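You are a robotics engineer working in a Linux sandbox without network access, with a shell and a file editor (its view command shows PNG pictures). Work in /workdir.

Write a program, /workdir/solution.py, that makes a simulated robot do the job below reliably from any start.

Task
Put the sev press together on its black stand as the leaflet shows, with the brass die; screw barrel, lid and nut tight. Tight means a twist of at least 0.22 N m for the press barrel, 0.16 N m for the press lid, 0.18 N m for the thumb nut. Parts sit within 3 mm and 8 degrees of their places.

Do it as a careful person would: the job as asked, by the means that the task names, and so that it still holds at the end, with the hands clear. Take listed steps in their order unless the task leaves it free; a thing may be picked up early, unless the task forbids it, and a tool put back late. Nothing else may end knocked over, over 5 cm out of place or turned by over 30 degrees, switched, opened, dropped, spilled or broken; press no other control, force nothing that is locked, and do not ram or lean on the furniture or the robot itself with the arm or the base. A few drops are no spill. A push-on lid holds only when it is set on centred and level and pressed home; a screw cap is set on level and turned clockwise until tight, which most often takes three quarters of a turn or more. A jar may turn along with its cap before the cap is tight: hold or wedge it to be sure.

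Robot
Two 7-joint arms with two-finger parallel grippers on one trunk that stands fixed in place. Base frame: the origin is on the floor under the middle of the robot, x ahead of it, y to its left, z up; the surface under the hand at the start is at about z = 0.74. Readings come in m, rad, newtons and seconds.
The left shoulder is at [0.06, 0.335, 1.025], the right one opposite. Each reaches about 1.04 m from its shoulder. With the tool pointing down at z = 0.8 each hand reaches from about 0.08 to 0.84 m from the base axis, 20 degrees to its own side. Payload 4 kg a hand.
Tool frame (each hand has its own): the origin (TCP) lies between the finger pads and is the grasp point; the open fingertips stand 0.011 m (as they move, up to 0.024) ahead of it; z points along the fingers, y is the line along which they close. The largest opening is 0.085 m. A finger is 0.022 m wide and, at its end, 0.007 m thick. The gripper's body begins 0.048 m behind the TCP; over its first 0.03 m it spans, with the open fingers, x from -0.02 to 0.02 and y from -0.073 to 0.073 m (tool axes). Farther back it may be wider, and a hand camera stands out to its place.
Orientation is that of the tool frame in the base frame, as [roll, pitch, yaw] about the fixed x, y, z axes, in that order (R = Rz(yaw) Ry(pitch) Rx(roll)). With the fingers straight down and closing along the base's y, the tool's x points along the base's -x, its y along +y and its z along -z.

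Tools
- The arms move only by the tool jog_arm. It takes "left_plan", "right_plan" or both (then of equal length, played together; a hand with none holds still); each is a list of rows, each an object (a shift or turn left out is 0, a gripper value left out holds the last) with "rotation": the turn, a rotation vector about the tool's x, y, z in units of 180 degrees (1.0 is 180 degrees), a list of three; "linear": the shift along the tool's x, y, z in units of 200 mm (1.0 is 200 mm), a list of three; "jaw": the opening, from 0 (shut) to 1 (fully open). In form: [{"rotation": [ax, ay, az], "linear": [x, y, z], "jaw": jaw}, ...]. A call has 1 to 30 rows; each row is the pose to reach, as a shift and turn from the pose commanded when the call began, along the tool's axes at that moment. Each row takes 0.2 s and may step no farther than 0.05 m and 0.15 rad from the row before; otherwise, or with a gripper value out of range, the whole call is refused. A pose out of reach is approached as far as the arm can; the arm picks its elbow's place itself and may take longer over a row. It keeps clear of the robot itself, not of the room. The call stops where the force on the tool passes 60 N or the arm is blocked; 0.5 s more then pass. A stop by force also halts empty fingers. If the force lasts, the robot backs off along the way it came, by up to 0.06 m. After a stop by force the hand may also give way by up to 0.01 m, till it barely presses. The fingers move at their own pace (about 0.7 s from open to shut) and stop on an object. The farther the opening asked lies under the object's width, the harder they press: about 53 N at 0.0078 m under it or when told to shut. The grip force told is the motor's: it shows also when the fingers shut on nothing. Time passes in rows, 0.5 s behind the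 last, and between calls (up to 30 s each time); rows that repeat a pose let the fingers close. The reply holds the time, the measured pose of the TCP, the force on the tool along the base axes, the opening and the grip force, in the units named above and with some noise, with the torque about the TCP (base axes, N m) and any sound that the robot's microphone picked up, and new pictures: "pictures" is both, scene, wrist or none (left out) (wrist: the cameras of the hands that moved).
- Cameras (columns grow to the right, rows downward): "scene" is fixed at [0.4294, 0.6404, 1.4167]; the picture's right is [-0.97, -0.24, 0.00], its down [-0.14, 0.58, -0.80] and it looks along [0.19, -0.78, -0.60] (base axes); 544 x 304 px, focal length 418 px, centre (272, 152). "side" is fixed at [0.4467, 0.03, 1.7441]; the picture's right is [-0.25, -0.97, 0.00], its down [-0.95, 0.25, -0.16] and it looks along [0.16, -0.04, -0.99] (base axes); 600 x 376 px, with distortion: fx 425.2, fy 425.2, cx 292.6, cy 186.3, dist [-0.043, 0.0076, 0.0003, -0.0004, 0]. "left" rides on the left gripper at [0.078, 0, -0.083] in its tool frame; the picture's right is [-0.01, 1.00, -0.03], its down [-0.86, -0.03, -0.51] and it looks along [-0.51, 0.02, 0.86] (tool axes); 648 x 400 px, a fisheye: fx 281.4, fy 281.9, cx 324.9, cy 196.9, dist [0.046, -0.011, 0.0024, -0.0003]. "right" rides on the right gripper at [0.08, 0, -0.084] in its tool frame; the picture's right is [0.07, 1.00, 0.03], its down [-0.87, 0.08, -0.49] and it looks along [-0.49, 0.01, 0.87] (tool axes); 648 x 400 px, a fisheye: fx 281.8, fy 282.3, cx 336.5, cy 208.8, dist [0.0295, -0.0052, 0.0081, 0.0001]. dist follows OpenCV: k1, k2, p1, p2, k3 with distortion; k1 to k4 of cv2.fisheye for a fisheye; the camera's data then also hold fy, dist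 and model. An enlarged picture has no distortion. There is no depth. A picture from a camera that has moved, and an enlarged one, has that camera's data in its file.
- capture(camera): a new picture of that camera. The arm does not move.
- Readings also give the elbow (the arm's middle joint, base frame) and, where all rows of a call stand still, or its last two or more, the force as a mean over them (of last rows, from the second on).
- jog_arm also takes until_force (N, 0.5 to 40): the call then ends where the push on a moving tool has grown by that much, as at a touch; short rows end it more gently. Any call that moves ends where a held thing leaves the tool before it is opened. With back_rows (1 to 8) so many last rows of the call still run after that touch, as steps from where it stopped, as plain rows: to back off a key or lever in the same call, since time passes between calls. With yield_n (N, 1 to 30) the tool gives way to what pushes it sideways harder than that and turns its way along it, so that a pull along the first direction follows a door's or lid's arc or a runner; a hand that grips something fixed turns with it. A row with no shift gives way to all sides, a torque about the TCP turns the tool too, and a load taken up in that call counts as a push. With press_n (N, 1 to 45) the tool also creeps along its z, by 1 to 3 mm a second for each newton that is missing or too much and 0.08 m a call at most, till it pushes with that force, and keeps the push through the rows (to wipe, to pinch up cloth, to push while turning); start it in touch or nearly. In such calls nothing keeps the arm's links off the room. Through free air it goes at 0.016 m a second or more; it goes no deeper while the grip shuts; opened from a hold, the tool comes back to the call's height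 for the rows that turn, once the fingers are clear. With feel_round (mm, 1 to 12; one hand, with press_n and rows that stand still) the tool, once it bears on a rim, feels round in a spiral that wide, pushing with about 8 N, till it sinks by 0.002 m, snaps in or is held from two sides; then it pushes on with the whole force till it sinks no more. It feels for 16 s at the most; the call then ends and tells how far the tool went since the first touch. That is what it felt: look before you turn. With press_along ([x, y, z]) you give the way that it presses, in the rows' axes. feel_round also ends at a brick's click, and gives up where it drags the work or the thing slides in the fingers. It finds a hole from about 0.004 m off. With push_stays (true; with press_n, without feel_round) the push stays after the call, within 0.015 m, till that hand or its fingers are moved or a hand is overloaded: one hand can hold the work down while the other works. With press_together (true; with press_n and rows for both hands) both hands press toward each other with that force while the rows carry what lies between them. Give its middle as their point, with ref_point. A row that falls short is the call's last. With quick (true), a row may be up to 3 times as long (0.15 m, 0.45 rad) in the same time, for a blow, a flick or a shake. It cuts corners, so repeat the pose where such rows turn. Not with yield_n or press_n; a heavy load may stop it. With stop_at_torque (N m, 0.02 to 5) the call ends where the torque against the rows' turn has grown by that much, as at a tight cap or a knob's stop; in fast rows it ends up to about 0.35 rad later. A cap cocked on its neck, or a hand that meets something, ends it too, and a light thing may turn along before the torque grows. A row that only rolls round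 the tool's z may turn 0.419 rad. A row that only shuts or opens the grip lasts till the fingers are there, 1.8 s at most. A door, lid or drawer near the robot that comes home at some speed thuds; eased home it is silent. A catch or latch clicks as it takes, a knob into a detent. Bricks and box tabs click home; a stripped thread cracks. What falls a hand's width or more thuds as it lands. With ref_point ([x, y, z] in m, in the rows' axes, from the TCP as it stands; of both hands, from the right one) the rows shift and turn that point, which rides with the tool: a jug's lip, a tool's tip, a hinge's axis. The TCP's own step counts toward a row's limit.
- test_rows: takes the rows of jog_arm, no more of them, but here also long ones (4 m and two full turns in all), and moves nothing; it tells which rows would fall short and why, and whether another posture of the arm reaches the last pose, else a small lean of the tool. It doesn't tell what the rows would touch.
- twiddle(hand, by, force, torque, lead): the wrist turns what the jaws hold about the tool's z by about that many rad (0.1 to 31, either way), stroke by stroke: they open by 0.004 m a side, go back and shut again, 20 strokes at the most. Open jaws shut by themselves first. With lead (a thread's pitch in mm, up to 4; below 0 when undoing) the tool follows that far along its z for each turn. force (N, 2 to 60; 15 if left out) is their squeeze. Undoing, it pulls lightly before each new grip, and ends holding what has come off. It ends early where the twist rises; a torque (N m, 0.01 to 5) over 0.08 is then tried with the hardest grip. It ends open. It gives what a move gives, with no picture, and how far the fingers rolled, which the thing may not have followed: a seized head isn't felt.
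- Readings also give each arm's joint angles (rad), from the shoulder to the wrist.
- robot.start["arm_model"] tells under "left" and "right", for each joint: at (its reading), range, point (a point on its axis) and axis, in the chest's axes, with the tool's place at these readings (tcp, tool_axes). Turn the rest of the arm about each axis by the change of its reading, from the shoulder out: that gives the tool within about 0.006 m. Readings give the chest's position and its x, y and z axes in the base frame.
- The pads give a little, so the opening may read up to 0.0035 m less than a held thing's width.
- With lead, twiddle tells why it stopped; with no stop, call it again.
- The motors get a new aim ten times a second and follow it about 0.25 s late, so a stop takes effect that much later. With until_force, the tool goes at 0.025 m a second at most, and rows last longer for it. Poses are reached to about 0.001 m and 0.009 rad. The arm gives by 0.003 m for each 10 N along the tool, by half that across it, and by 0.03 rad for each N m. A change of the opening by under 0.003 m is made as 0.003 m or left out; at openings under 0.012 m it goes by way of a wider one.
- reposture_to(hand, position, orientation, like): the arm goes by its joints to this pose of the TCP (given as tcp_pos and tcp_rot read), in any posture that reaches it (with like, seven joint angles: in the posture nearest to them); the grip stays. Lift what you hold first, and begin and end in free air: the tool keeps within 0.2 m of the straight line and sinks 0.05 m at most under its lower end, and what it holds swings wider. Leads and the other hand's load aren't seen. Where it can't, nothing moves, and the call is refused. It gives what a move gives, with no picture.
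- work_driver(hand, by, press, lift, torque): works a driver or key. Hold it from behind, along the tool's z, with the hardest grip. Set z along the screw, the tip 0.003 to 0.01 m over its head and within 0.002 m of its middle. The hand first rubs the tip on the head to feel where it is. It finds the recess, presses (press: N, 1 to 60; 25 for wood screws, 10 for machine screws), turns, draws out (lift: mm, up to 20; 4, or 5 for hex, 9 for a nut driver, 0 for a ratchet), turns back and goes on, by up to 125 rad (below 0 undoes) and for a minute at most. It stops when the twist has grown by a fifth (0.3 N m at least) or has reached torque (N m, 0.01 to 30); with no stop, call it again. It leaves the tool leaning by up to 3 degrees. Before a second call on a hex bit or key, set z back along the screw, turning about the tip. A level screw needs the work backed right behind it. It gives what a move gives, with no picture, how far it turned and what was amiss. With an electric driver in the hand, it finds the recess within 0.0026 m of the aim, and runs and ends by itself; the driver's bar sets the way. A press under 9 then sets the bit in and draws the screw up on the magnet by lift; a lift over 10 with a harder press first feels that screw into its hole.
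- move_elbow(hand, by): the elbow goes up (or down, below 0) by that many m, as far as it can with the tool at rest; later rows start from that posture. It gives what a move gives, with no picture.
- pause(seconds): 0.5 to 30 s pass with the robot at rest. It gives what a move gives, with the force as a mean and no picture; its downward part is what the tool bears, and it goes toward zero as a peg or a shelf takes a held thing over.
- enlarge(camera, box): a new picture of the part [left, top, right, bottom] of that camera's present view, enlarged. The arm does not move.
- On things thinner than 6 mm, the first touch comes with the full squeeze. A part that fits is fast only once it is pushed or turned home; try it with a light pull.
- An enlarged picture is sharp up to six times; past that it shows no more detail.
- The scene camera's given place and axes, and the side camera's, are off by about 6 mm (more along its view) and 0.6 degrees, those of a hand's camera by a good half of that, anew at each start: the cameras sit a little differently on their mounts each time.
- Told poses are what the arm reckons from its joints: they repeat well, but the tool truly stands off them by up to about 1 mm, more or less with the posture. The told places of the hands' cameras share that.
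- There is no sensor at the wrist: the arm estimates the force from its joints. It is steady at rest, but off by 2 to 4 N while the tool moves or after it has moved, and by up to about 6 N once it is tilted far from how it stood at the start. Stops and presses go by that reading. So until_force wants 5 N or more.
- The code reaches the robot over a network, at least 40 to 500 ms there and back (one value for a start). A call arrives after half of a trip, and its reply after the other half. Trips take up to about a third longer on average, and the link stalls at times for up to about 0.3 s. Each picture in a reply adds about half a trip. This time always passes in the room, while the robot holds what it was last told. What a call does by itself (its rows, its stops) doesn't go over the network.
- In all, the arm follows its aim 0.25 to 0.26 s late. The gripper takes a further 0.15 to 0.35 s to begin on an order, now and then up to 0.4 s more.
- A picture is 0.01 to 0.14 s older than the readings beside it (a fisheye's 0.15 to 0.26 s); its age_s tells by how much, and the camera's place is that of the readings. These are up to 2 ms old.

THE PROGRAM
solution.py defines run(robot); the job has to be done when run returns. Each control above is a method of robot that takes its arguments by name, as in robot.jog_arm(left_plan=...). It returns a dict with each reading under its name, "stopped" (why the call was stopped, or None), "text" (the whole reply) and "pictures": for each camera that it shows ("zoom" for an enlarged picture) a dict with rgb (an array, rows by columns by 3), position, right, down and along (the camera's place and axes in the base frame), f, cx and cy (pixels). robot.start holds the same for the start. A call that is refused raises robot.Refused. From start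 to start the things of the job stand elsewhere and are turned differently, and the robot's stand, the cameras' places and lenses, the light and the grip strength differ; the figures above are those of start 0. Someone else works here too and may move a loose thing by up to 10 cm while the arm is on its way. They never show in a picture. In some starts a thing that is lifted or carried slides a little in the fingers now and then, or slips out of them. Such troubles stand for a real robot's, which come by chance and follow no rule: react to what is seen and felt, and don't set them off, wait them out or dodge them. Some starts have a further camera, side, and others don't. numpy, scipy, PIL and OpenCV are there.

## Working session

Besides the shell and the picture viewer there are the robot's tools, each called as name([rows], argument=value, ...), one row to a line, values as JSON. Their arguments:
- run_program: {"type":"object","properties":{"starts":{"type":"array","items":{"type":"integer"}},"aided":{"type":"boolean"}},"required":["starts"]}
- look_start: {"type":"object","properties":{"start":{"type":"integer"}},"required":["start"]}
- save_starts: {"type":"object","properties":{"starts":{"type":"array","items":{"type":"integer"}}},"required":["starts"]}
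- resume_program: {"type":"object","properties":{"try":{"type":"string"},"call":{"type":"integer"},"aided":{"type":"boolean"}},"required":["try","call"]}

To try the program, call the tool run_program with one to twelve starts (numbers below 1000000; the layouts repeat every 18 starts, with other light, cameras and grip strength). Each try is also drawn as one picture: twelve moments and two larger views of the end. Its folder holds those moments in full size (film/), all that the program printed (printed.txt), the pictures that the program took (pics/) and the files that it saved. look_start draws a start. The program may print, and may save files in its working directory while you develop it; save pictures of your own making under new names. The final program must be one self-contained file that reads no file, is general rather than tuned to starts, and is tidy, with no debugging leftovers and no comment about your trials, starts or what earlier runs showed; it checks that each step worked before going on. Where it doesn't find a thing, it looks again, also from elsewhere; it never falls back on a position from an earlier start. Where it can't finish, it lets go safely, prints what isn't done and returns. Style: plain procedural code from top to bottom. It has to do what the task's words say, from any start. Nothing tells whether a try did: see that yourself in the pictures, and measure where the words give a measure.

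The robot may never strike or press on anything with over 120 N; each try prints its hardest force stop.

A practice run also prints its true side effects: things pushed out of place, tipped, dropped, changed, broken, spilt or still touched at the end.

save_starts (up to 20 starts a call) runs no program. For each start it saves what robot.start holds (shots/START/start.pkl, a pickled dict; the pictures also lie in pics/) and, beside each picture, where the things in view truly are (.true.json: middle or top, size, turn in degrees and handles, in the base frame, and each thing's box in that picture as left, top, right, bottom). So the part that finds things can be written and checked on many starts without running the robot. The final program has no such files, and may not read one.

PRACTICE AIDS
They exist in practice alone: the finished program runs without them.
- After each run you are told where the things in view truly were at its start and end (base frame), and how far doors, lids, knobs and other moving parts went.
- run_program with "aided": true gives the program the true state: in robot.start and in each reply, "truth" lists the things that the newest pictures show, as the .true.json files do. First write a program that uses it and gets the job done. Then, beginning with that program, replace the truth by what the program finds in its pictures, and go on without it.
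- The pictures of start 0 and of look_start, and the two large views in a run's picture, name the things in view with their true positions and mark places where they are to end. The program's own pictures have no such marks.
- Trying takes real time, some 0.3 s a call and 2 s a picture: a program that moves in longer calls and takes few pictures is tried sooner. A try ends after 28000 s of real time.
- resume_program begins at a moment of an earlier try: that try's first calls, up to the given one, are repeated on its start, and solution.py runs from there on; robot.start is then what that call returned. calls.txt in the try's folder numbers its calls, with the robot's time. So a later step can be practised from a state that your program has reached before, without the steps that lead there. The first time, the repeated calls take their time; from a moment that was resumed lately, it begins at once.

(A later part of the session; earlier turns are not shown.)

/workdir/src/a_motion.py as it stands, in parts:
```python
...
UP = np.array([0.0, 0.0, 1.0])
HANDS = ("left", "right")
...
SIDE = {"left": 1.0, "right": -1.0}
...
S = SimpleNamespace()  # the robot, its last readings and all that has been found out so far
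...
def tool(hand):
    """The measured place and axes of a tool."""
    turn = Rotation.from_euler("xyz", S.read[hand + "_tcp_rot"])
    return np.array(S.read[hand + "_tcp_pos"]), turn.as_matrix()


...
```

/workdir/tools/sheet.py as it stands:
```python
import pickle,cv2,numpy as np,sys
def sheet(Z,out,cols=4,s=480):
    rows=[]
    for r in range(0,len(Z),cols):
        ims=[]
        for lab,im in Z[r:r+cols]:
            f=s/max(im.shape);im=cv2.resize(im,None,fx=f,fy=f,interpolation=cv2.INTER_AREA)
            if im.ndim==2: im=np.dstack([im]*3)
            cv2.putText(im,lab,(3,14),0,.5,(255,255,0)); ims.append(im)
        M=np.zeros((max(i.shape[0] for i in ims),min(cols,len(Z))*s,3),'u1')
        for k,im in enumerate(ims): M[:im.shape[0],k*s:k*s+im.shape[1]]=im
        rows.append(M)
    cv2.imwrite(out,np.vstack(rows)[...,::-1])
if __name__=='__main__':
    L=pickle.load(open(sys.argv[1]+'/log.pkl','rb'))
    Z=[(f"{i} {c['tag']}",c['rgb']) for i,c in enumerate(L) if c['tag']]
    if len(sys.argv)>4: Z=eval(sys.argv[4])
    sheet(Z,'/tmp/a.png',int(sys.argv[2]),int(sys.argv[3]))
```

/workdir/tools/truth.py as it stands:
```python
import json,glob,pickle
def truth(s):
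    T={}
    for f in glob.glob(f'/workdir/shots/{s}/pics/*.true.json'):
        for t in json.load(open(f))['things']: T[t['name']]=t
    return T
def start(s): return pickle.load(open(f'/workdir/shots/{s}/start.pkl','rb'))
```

View /tmp/a.png

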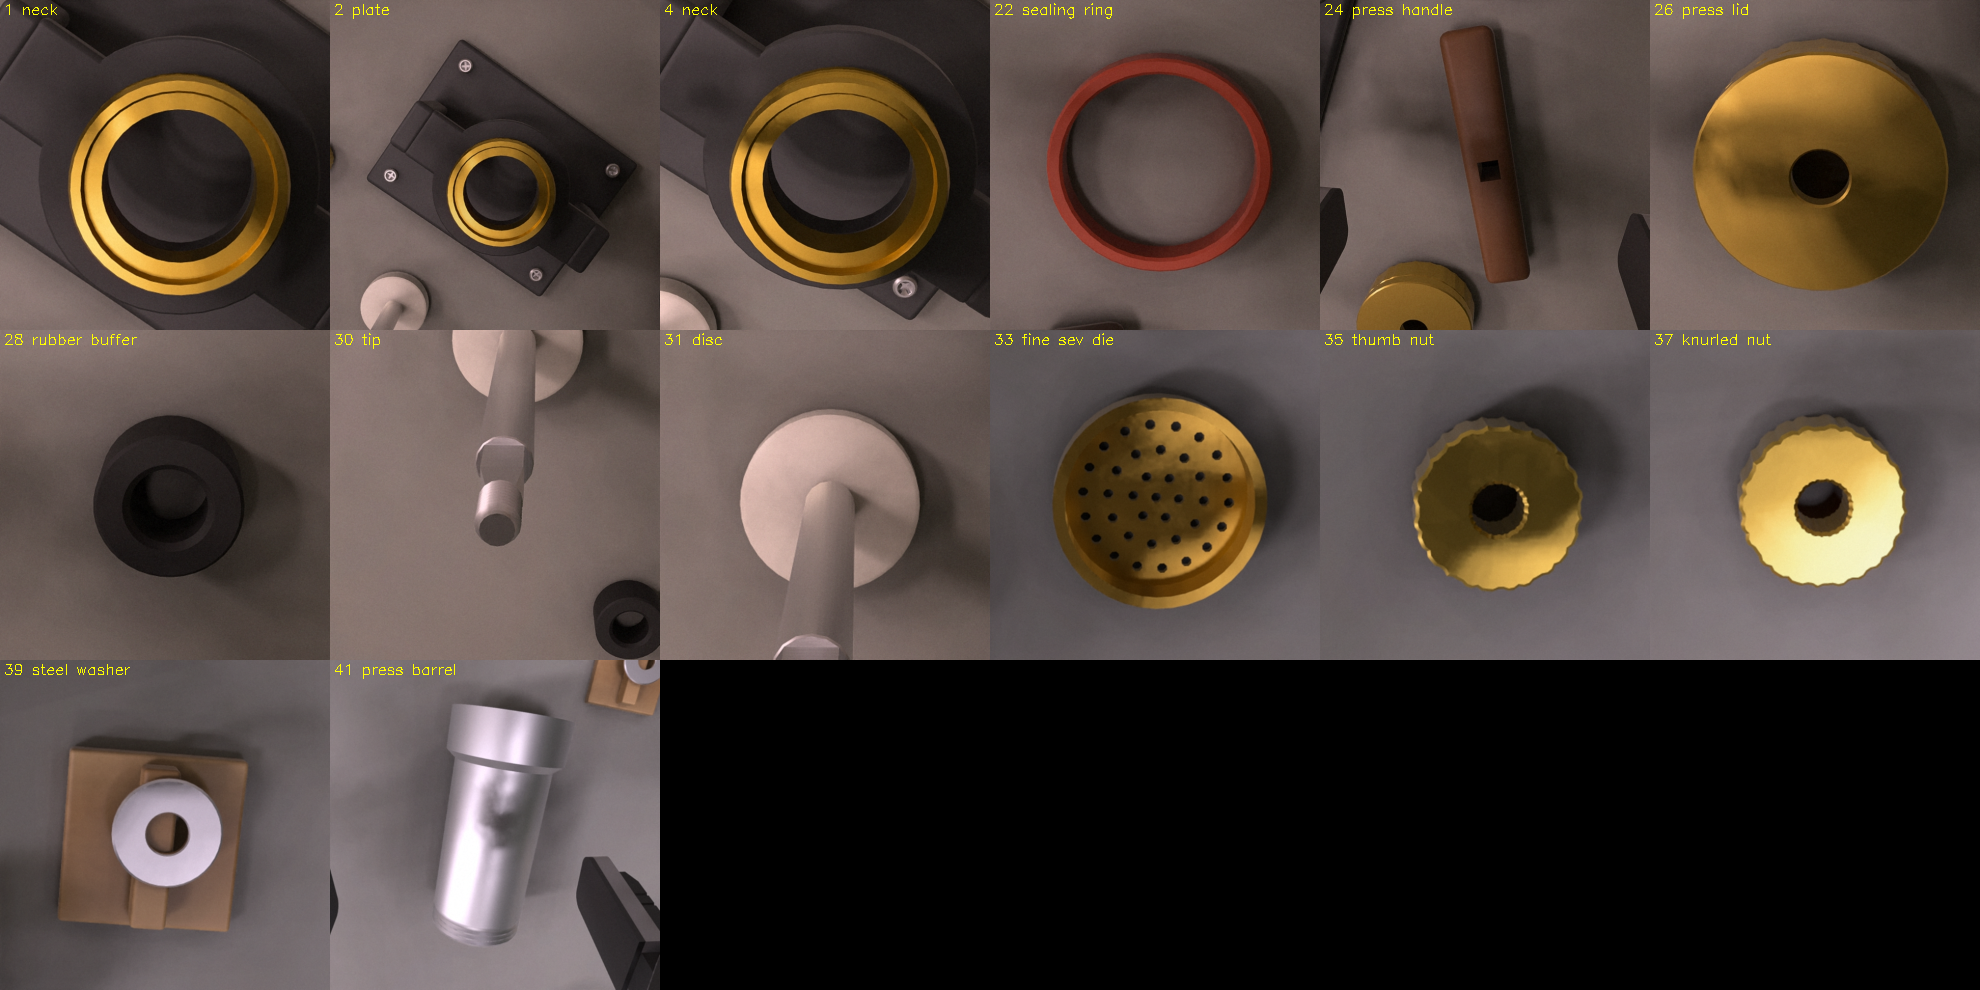

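View /tmp/b.png

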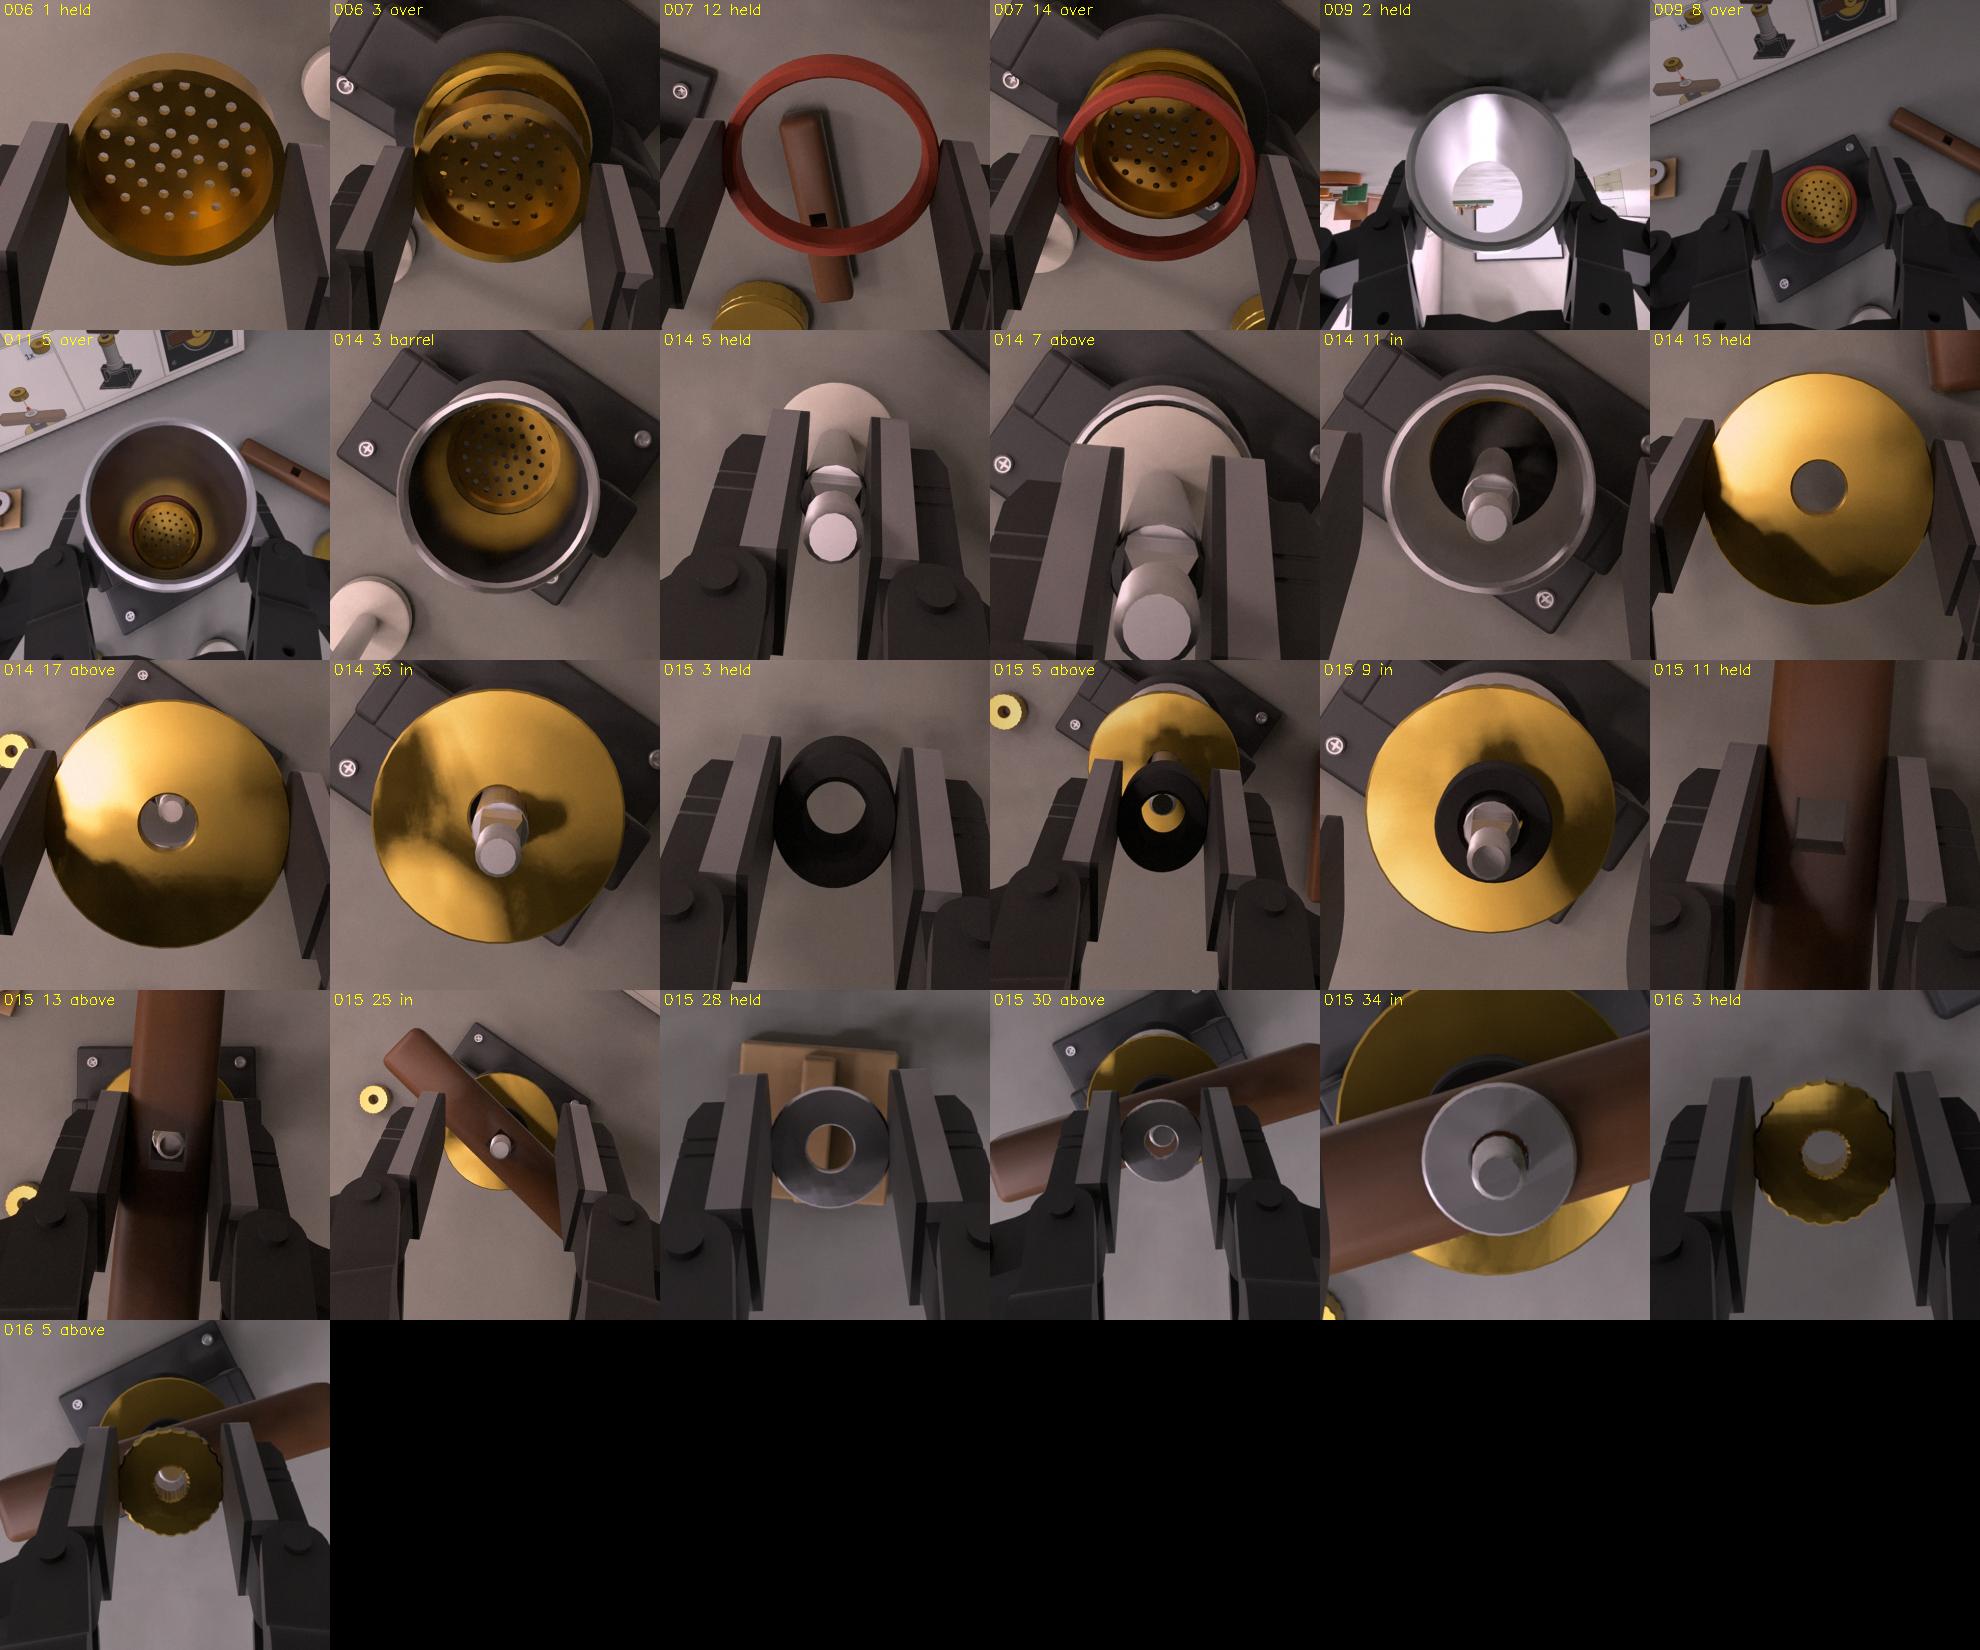

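```bash
cd /workdir && cat > src/b_vision.py <<'E'


# ---------------------------------------------------------------- pictures

def mounted(view, mount):
    """The place and axes of a view's camera, with a shift and turn on its bracket."""
    turn = view.tool[1]
    twist = turn @ Rotation.from_rotvec(mount[3:]).as_matrix() @ turn.T
    return view.told_eye + turn @ mount[:3], twist @ view.told_axes


def make_view(hand, picture, held_at):
    view = SimpleNamespace(hand=hand, lens=picture, rgb=np.asarray(picture["rgb"]), tool=held_at)
    view.told_eye = np.array(picture["position"], float)
    view.told_axes = np.column_stack([picture[key] for key in ("right", "down", "along")])
    view.eye, view.axes = mounted(view, S.mount[hand])
    view.tone = np.log(view.rgb.astype(np.float32) + 12)
    smooth = cv2.GaussianBlur(view.tone, (0, 0), 0.7 if "model" in picture else 1.2)
    view.du = cv2.Sobel(smooth, -1, 1, 0) / 8
    view.dv = cv2.Sobel(smooth, -1, 0, 1) / 8
    uu, vv, uv = (view.du ** 2).sum(2), (view.dv ** 2).sum(2), (view.du * view.dv).sum(2)
    view.slope = np.sqrt(uu + vv)
    view.grain = max(float(np.percentile(view.slope, 25)), 0.002)
    view.grain_of_edges = np.dstack([uu - vv, 2 * uv]) / (uu + vv + (5 * view.grain) ** 2)[..., None]
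    return view


def project(view, points, camera=None):
    eye, turn = camera or (view.eye, view.axes)
    lens = view.lens
    local = (points - eye) @ turn
    if lens.get("model") == "fisheye":
        off = np.hypot(local[..., 0], local[..., 1]) + 1e-12
        angle = np.arctan2(off, local[..., 2])
        scale = angle * np.polyval([*lens["dist"][::-1], 1], angle ** 2) / off
    else:
        scale = 1 / np.maximum(local[..., 2], 1e-4)
    focal = np.array([lens["f"], lens.get("fy", lens["f"])])
    return local[..., :2] * scale[..., None] * focal + [lens["cx"] - 0.5, lens["cy"] - 0.5]


def read_at(image, pixels, outside=0.0):
    """An image's values at a two-dimensional array of pixel places."""
    return cv2.remap(image, pixels.astype(np.float32), None, cv2.INTER_LINEAR,
                     borderMode=cv2.BORDER_CONSTANT, borderValue=(outside,) * 4)


def disc(radius):
    span = np.arange(-int(radius), int(radius) + 1)
    return (np.hypot(*np.meshgrid(span, span)) <= radius).astype(np.uint8)


def mark_table(view):
    """Finds the bare table in a wide view, and every pixel's colour as against the table's."""
    calm = (cv2.GaussianBlur(view.slope, (0, 0), 0.8) < 2.5 * view.grain + 0.012).astype(np.uint8)
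    calm[view.rgb.max(2) < 25] = 0
    count, labels, stats, _ = cv2.connectedComponentsWithStats(cv2.erode(calm, disc(3)), connectivity=4)
    height, width = calm.shape
    middle = np.bincount(labels[:height * 3 // 4, width // 4:width * 3 // 4].ravel(), minlength=count)
    core = (labels == 1 + middle[1:].argmax()).astype(np.uint8)
    small = cv2.resize(np.dstack([view.tone, np.ones_like(view.slope)]) * core[..., None], None,
                       fx=0.25, fy=0.25, interpolation=cv2.INTER_AREA)
    spread = sum(cv2.GaussianBlur(small, (0, 0), size) * share for size, share in ((2, 1), (6, 0.03), (40, 0.001)))
    ground = cv2.resize(spread[..., :3] / (spread[..., 3:] + 1e-12), (width, height))
    red, green, blue = cv2.split(cv2.GaussianBlur(view.tone, (0, 0), 0.6) - ground)
    view.colour = np.dstack([(red + green + blue) / 3, red - green, green - blue])
    view.bare = cv2.dilate(core, disc(4.5)).astype(np.float32)
E
cat > tools/dev.py <<'E'
import sys,pickle,glob,time; sys.path.insert(0,'/workdir/tools')
from truth import *
from sheet import sheet
for f in sorted(glob.glob('/workdir/src/[a-y]_*.py')): exec(compile(open(f).read(),f,'exec'))
np.set_printoptions(precision=2,suppress=True,linewidth=200)
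S.mount={h:np.zeros(6) for h in HANDS}
S.shoulder={h:np.array([.06,SIDE[h]*.33,1.025]) for h in HANDS}
def colimg(c): return np.clip(128*np.exp(np.dstack([c[...,0]+(2*c[...,1]+c[...,2])/3,c[...,0]+(c[...,2]-c[...,1])/3,c[...,0]-(c[...,1]+2*c[...,2])/3])),0,255).astype('u1')
E
cat > /tmp/t2.py <<'E'
exec(open('tools/dev.py').read())
Z=[]
for s in (0,3,5,8,9,11):
    L=pickle.load(open(f'runs/018_start{s}/log.pkl','rb'))
    for i in (3,4):
        c=L[i]; t=time.time(); v=make_view(c['hand'],c,c['tool']); mark_table(v); print(v.grain,time.time()-t)
        im=colimg(v.colour); im[v.bare>0]//=np.array([2,2,1],'u1')
        Z.append((f'{s} {i}',im))
sheet(Z,'/tmp/a.png',3,648)
E
python3 /tmp/t2.py
```

```text
0.013072441332042217 0.05015230178833008
0.009324861690402031 0.03737783432006836
0.005658316425979137 0.037628173828125
0.005012107081711292 0.03729581832885742
0.010550174862146378 0.036754608154296875
0.009597732685506344 0.03512835502624512
0.006176959723234177 0.035021066665649414
0.006894315592944622 0.034641265869140625
0.006333963014185429 0.03513741493225098
0.008707284927368164 0.03630828857421875
0.005138110835105181 0.03740572929382324
0.009840015321969986 0.03675985336303711
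```

View /tmp/a.png

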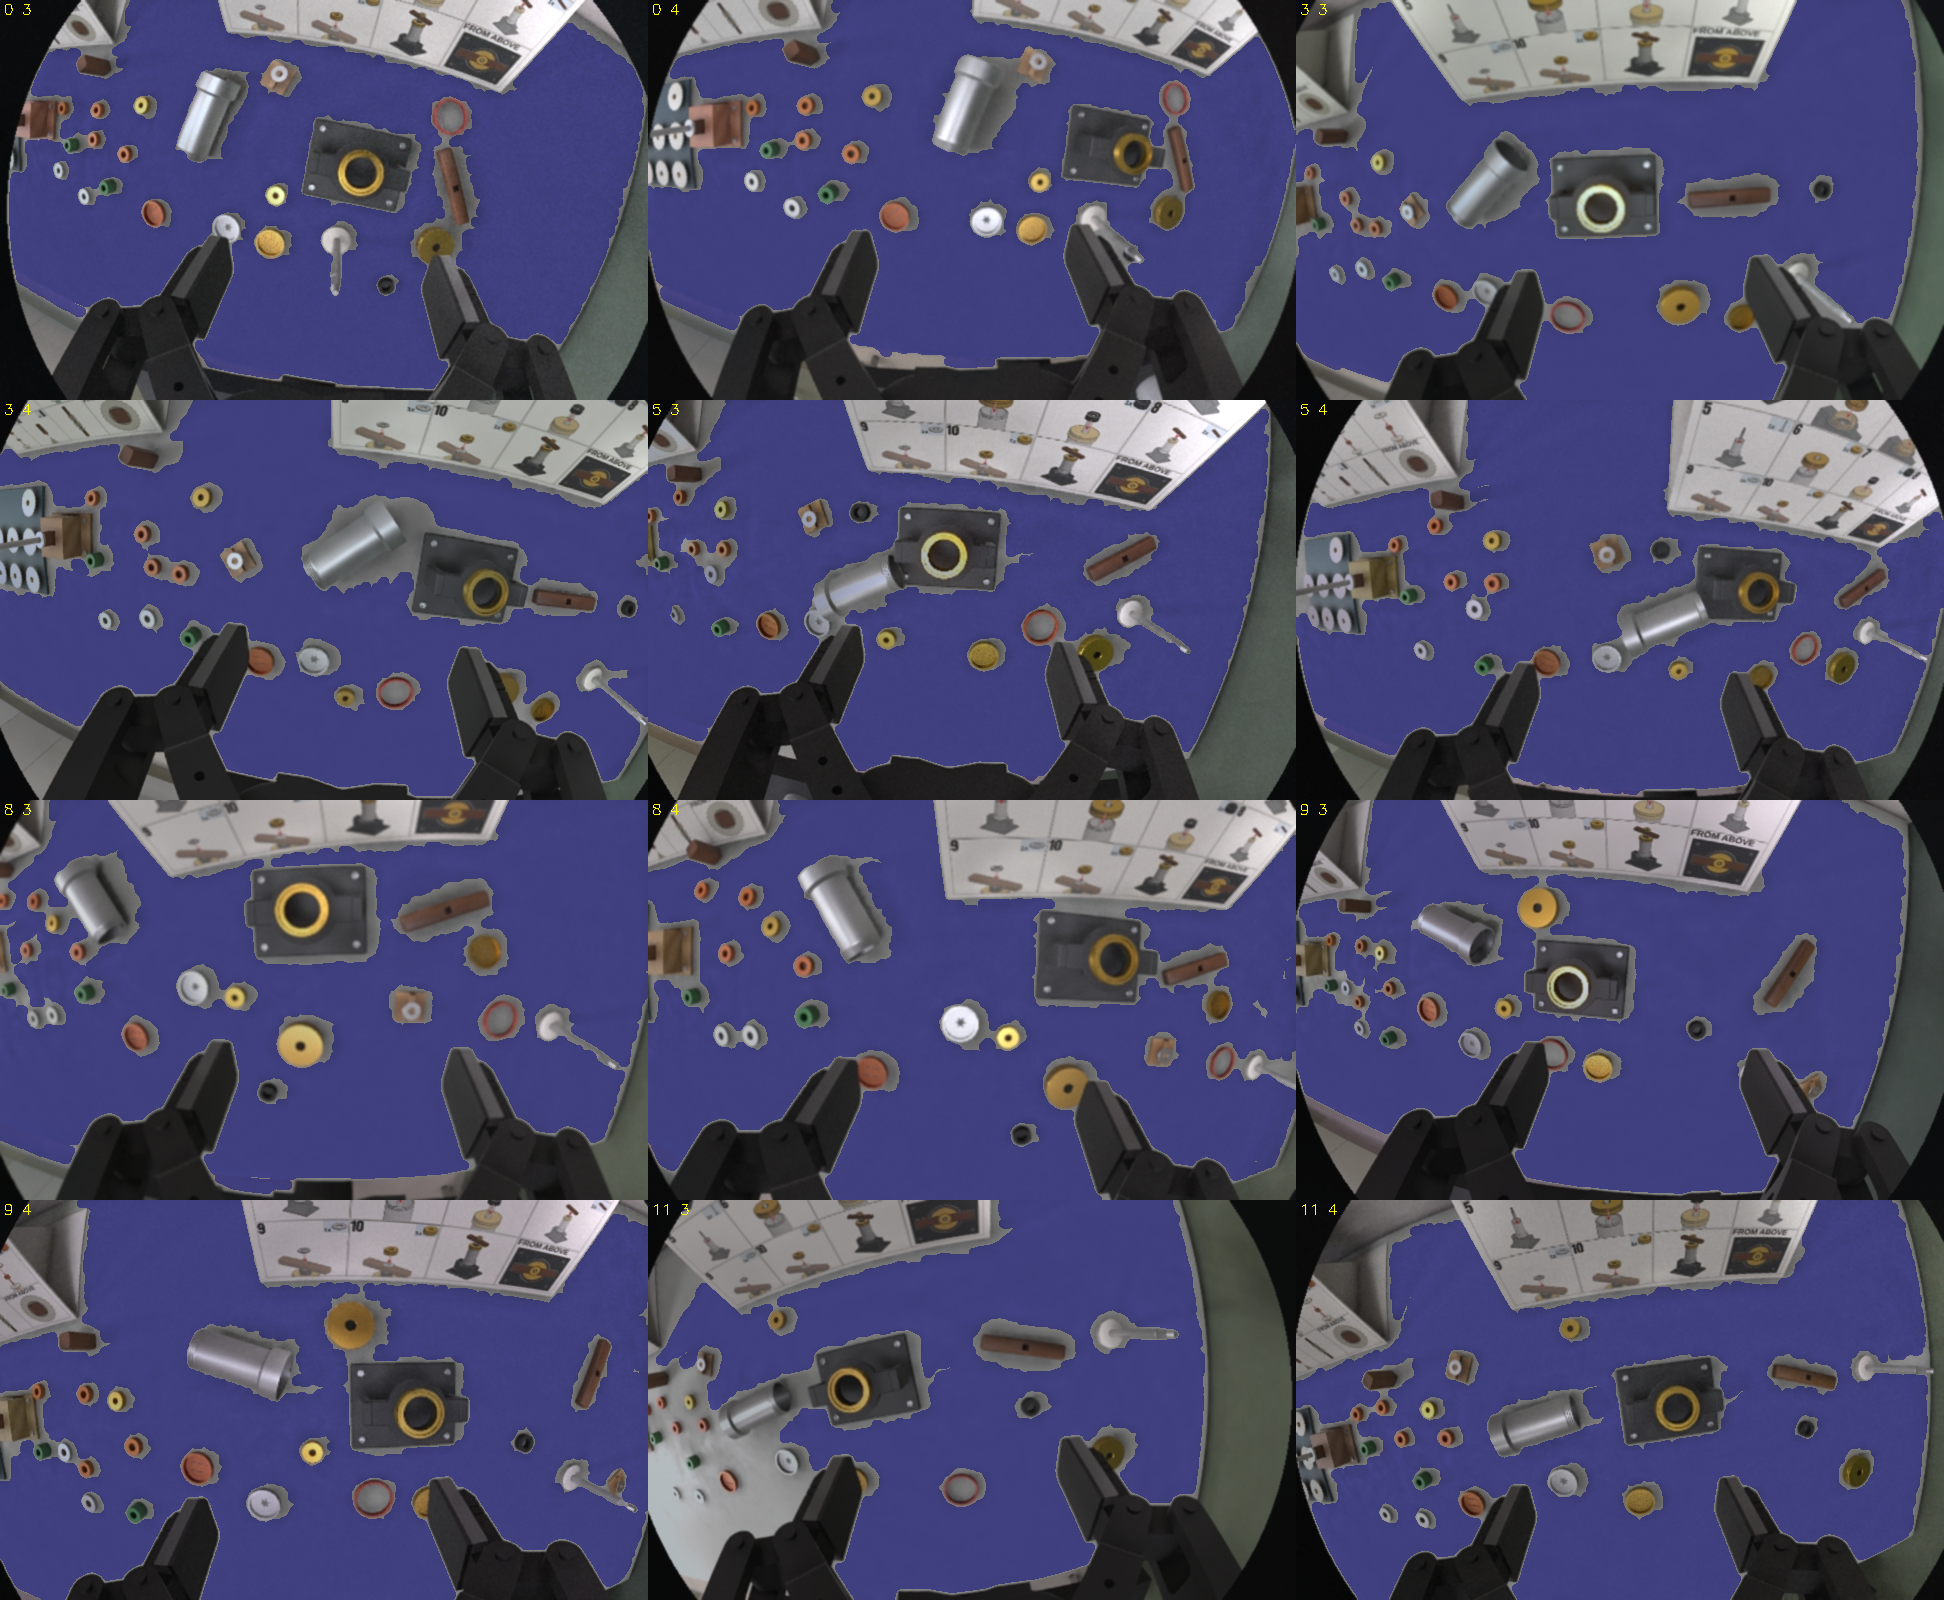

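```bash
cd /workdir && cat > src/d_room.py <<'E'


# ---------------------------------------------------------------- room for the hands

def tip(gap):
    """How far the fingertips stand ahead of the TCP."""
    return np.interp(gap, [0, 0.025, 0.045, 0.06, 0.07, 0.085], [0.024, 0.0233, 0.0214, 0.0184, 0.0158, 0.0105])


def finger_boxes(gap):
    """Boxes round the fingers and the palm: half the width in x, then the ranges of y and z."""
    end, inner = tip(gap), gap / 2
    boxes = [(0.011, inner, inner + 0.007, end - 0.038, end),
             (0.008, inner + 0.007, inner + 0.015, end - 0.045, end - 0.018),
             (0.019, inner + 0.002, inner + 0.031, end - 0.062, end - 0.042),
             (0.019, inner * 0.6, inner * 0.5 + 0.05, -0.062, end - 0.062),
             (0.02, 0, 0.064 + gap * 0.1, -0.085, -0.052)]
    return boxes + [(x, -y1, -y0, z0, z1) for x, y0, y1, z0, z1 in boxes]


def box_points(x0, x1, y0, y1, z0, z1, spacing):
    ticks = [np.linspace(low, high, int((high - low) / spacing) + 2) for low, high in ((x0, x1), (y0, y1), (z0, z1))]
    points = np.stack(np.meshgrid(*ticks, indexing="ij"), -1)
    skin = np.ones(points.shape[:3], bool)
    skin[1:-1, 1:-1, 1:-1] = False
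    return points[skin]


def tube_points(radius, z0, z1, spacing):
    angle, z = np.meshgrid(np.arange(0, 2 * np.pi, spacing / radius), np.linspace(z0, z1, int((z1 - z0) / spacing) + 2))
    return np.stack([radius * np.cos(angle), radius * np.sin(angle), z], -1).reshape(-1, 3)


def hand_points(gap):
    """Points on the fingers, the wrist and the cameras, in the tool's frame."""
    fingers = [box_points(-box[0], *box, 0.009 if box[4] > -0.01 else 0.016) for box in finger_boxes(gap)]
    return np.vstack(fingers + [tube_points(0.041, -0.14, -0.08, 0.02), tube_points(0.048, -0.36, -0.14, 0.03),
                                box_points(0.05, 0.103, -0.022, 0.022, -0.12, -0.074, 0.02),
                                box_points(0.04, 0.085, -0.047, 0.047, -0.19, -0.135, 0.03)])
E
cat > /tmp/t2.py <<'E'
exec(open('tools/dev.py').read())
def proj(c,P):
    X=(np.asarray(P,float)-c['position'])@np.array([c['right'],c['down'],c['along']]).T
    s=1/X[...,2]
    if 'dist' in c:
        r2=(X[...,0]**2+X[...,1]**2)*s*s; s=s*(1+c['dist'][0]*r2+c['dist'][1]*r2*r2)
    return np.stack([c['f']*X[...,0]*s+c['cx'],c.get('fy',c['f'])*X[...,1]*s+c['cy']],-1)
Z=[]
print(len(hand_points(.085)))
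c=pickle.load(open(f'runs/018_start5/log.pkl','rb'))[3]; v=make_view(c['hand'],c,c['tool']); im=(v.rgb**.6*9).clip(0,255).astype('u1')
for b in finger_boxes(.085):
    u=project(v,v.tool[0]+box_points(-b[0],*b,.01)@v.tool[1].T); cv2.polylines(im,[cv2.convexHull(u.astype('i4'))],True,(255,0,0))
Z.append(('',im))
for s in range(18):
    r=start(s); c=r['pictures']['scene']
    for h in HANDS:
        S.read=r; p,R=tool(h); u=proj(c,p+hand_points(.085)@R.T); m=proj(c,p+UP*.08)
        if 60<m[0]<c['rgb'].shape[1]-60 and m[1]>50 and m[1]<250:
            im=cv2.resize((c['rgb']**.6*9).clip(0,255).astype('u1'),None,fx=4,fy=4,interpolation=cv2.INTER_CUBIC)
            for q in u: cv2.circle(im,tuple((q*4).astype(int).tolist()),1,(255,0,0),-1)
            a,b=(m*4).astype(int); Z.append((f'{s} {h}',im[max(0,b-320):b+320,max(0,a-320):a+320].copy()))
print(len(Z)); sheet(Z[:6],'/tmp/a.png',3,600)
E
python3 /tmp/t2.py
```

```text
710
20
```

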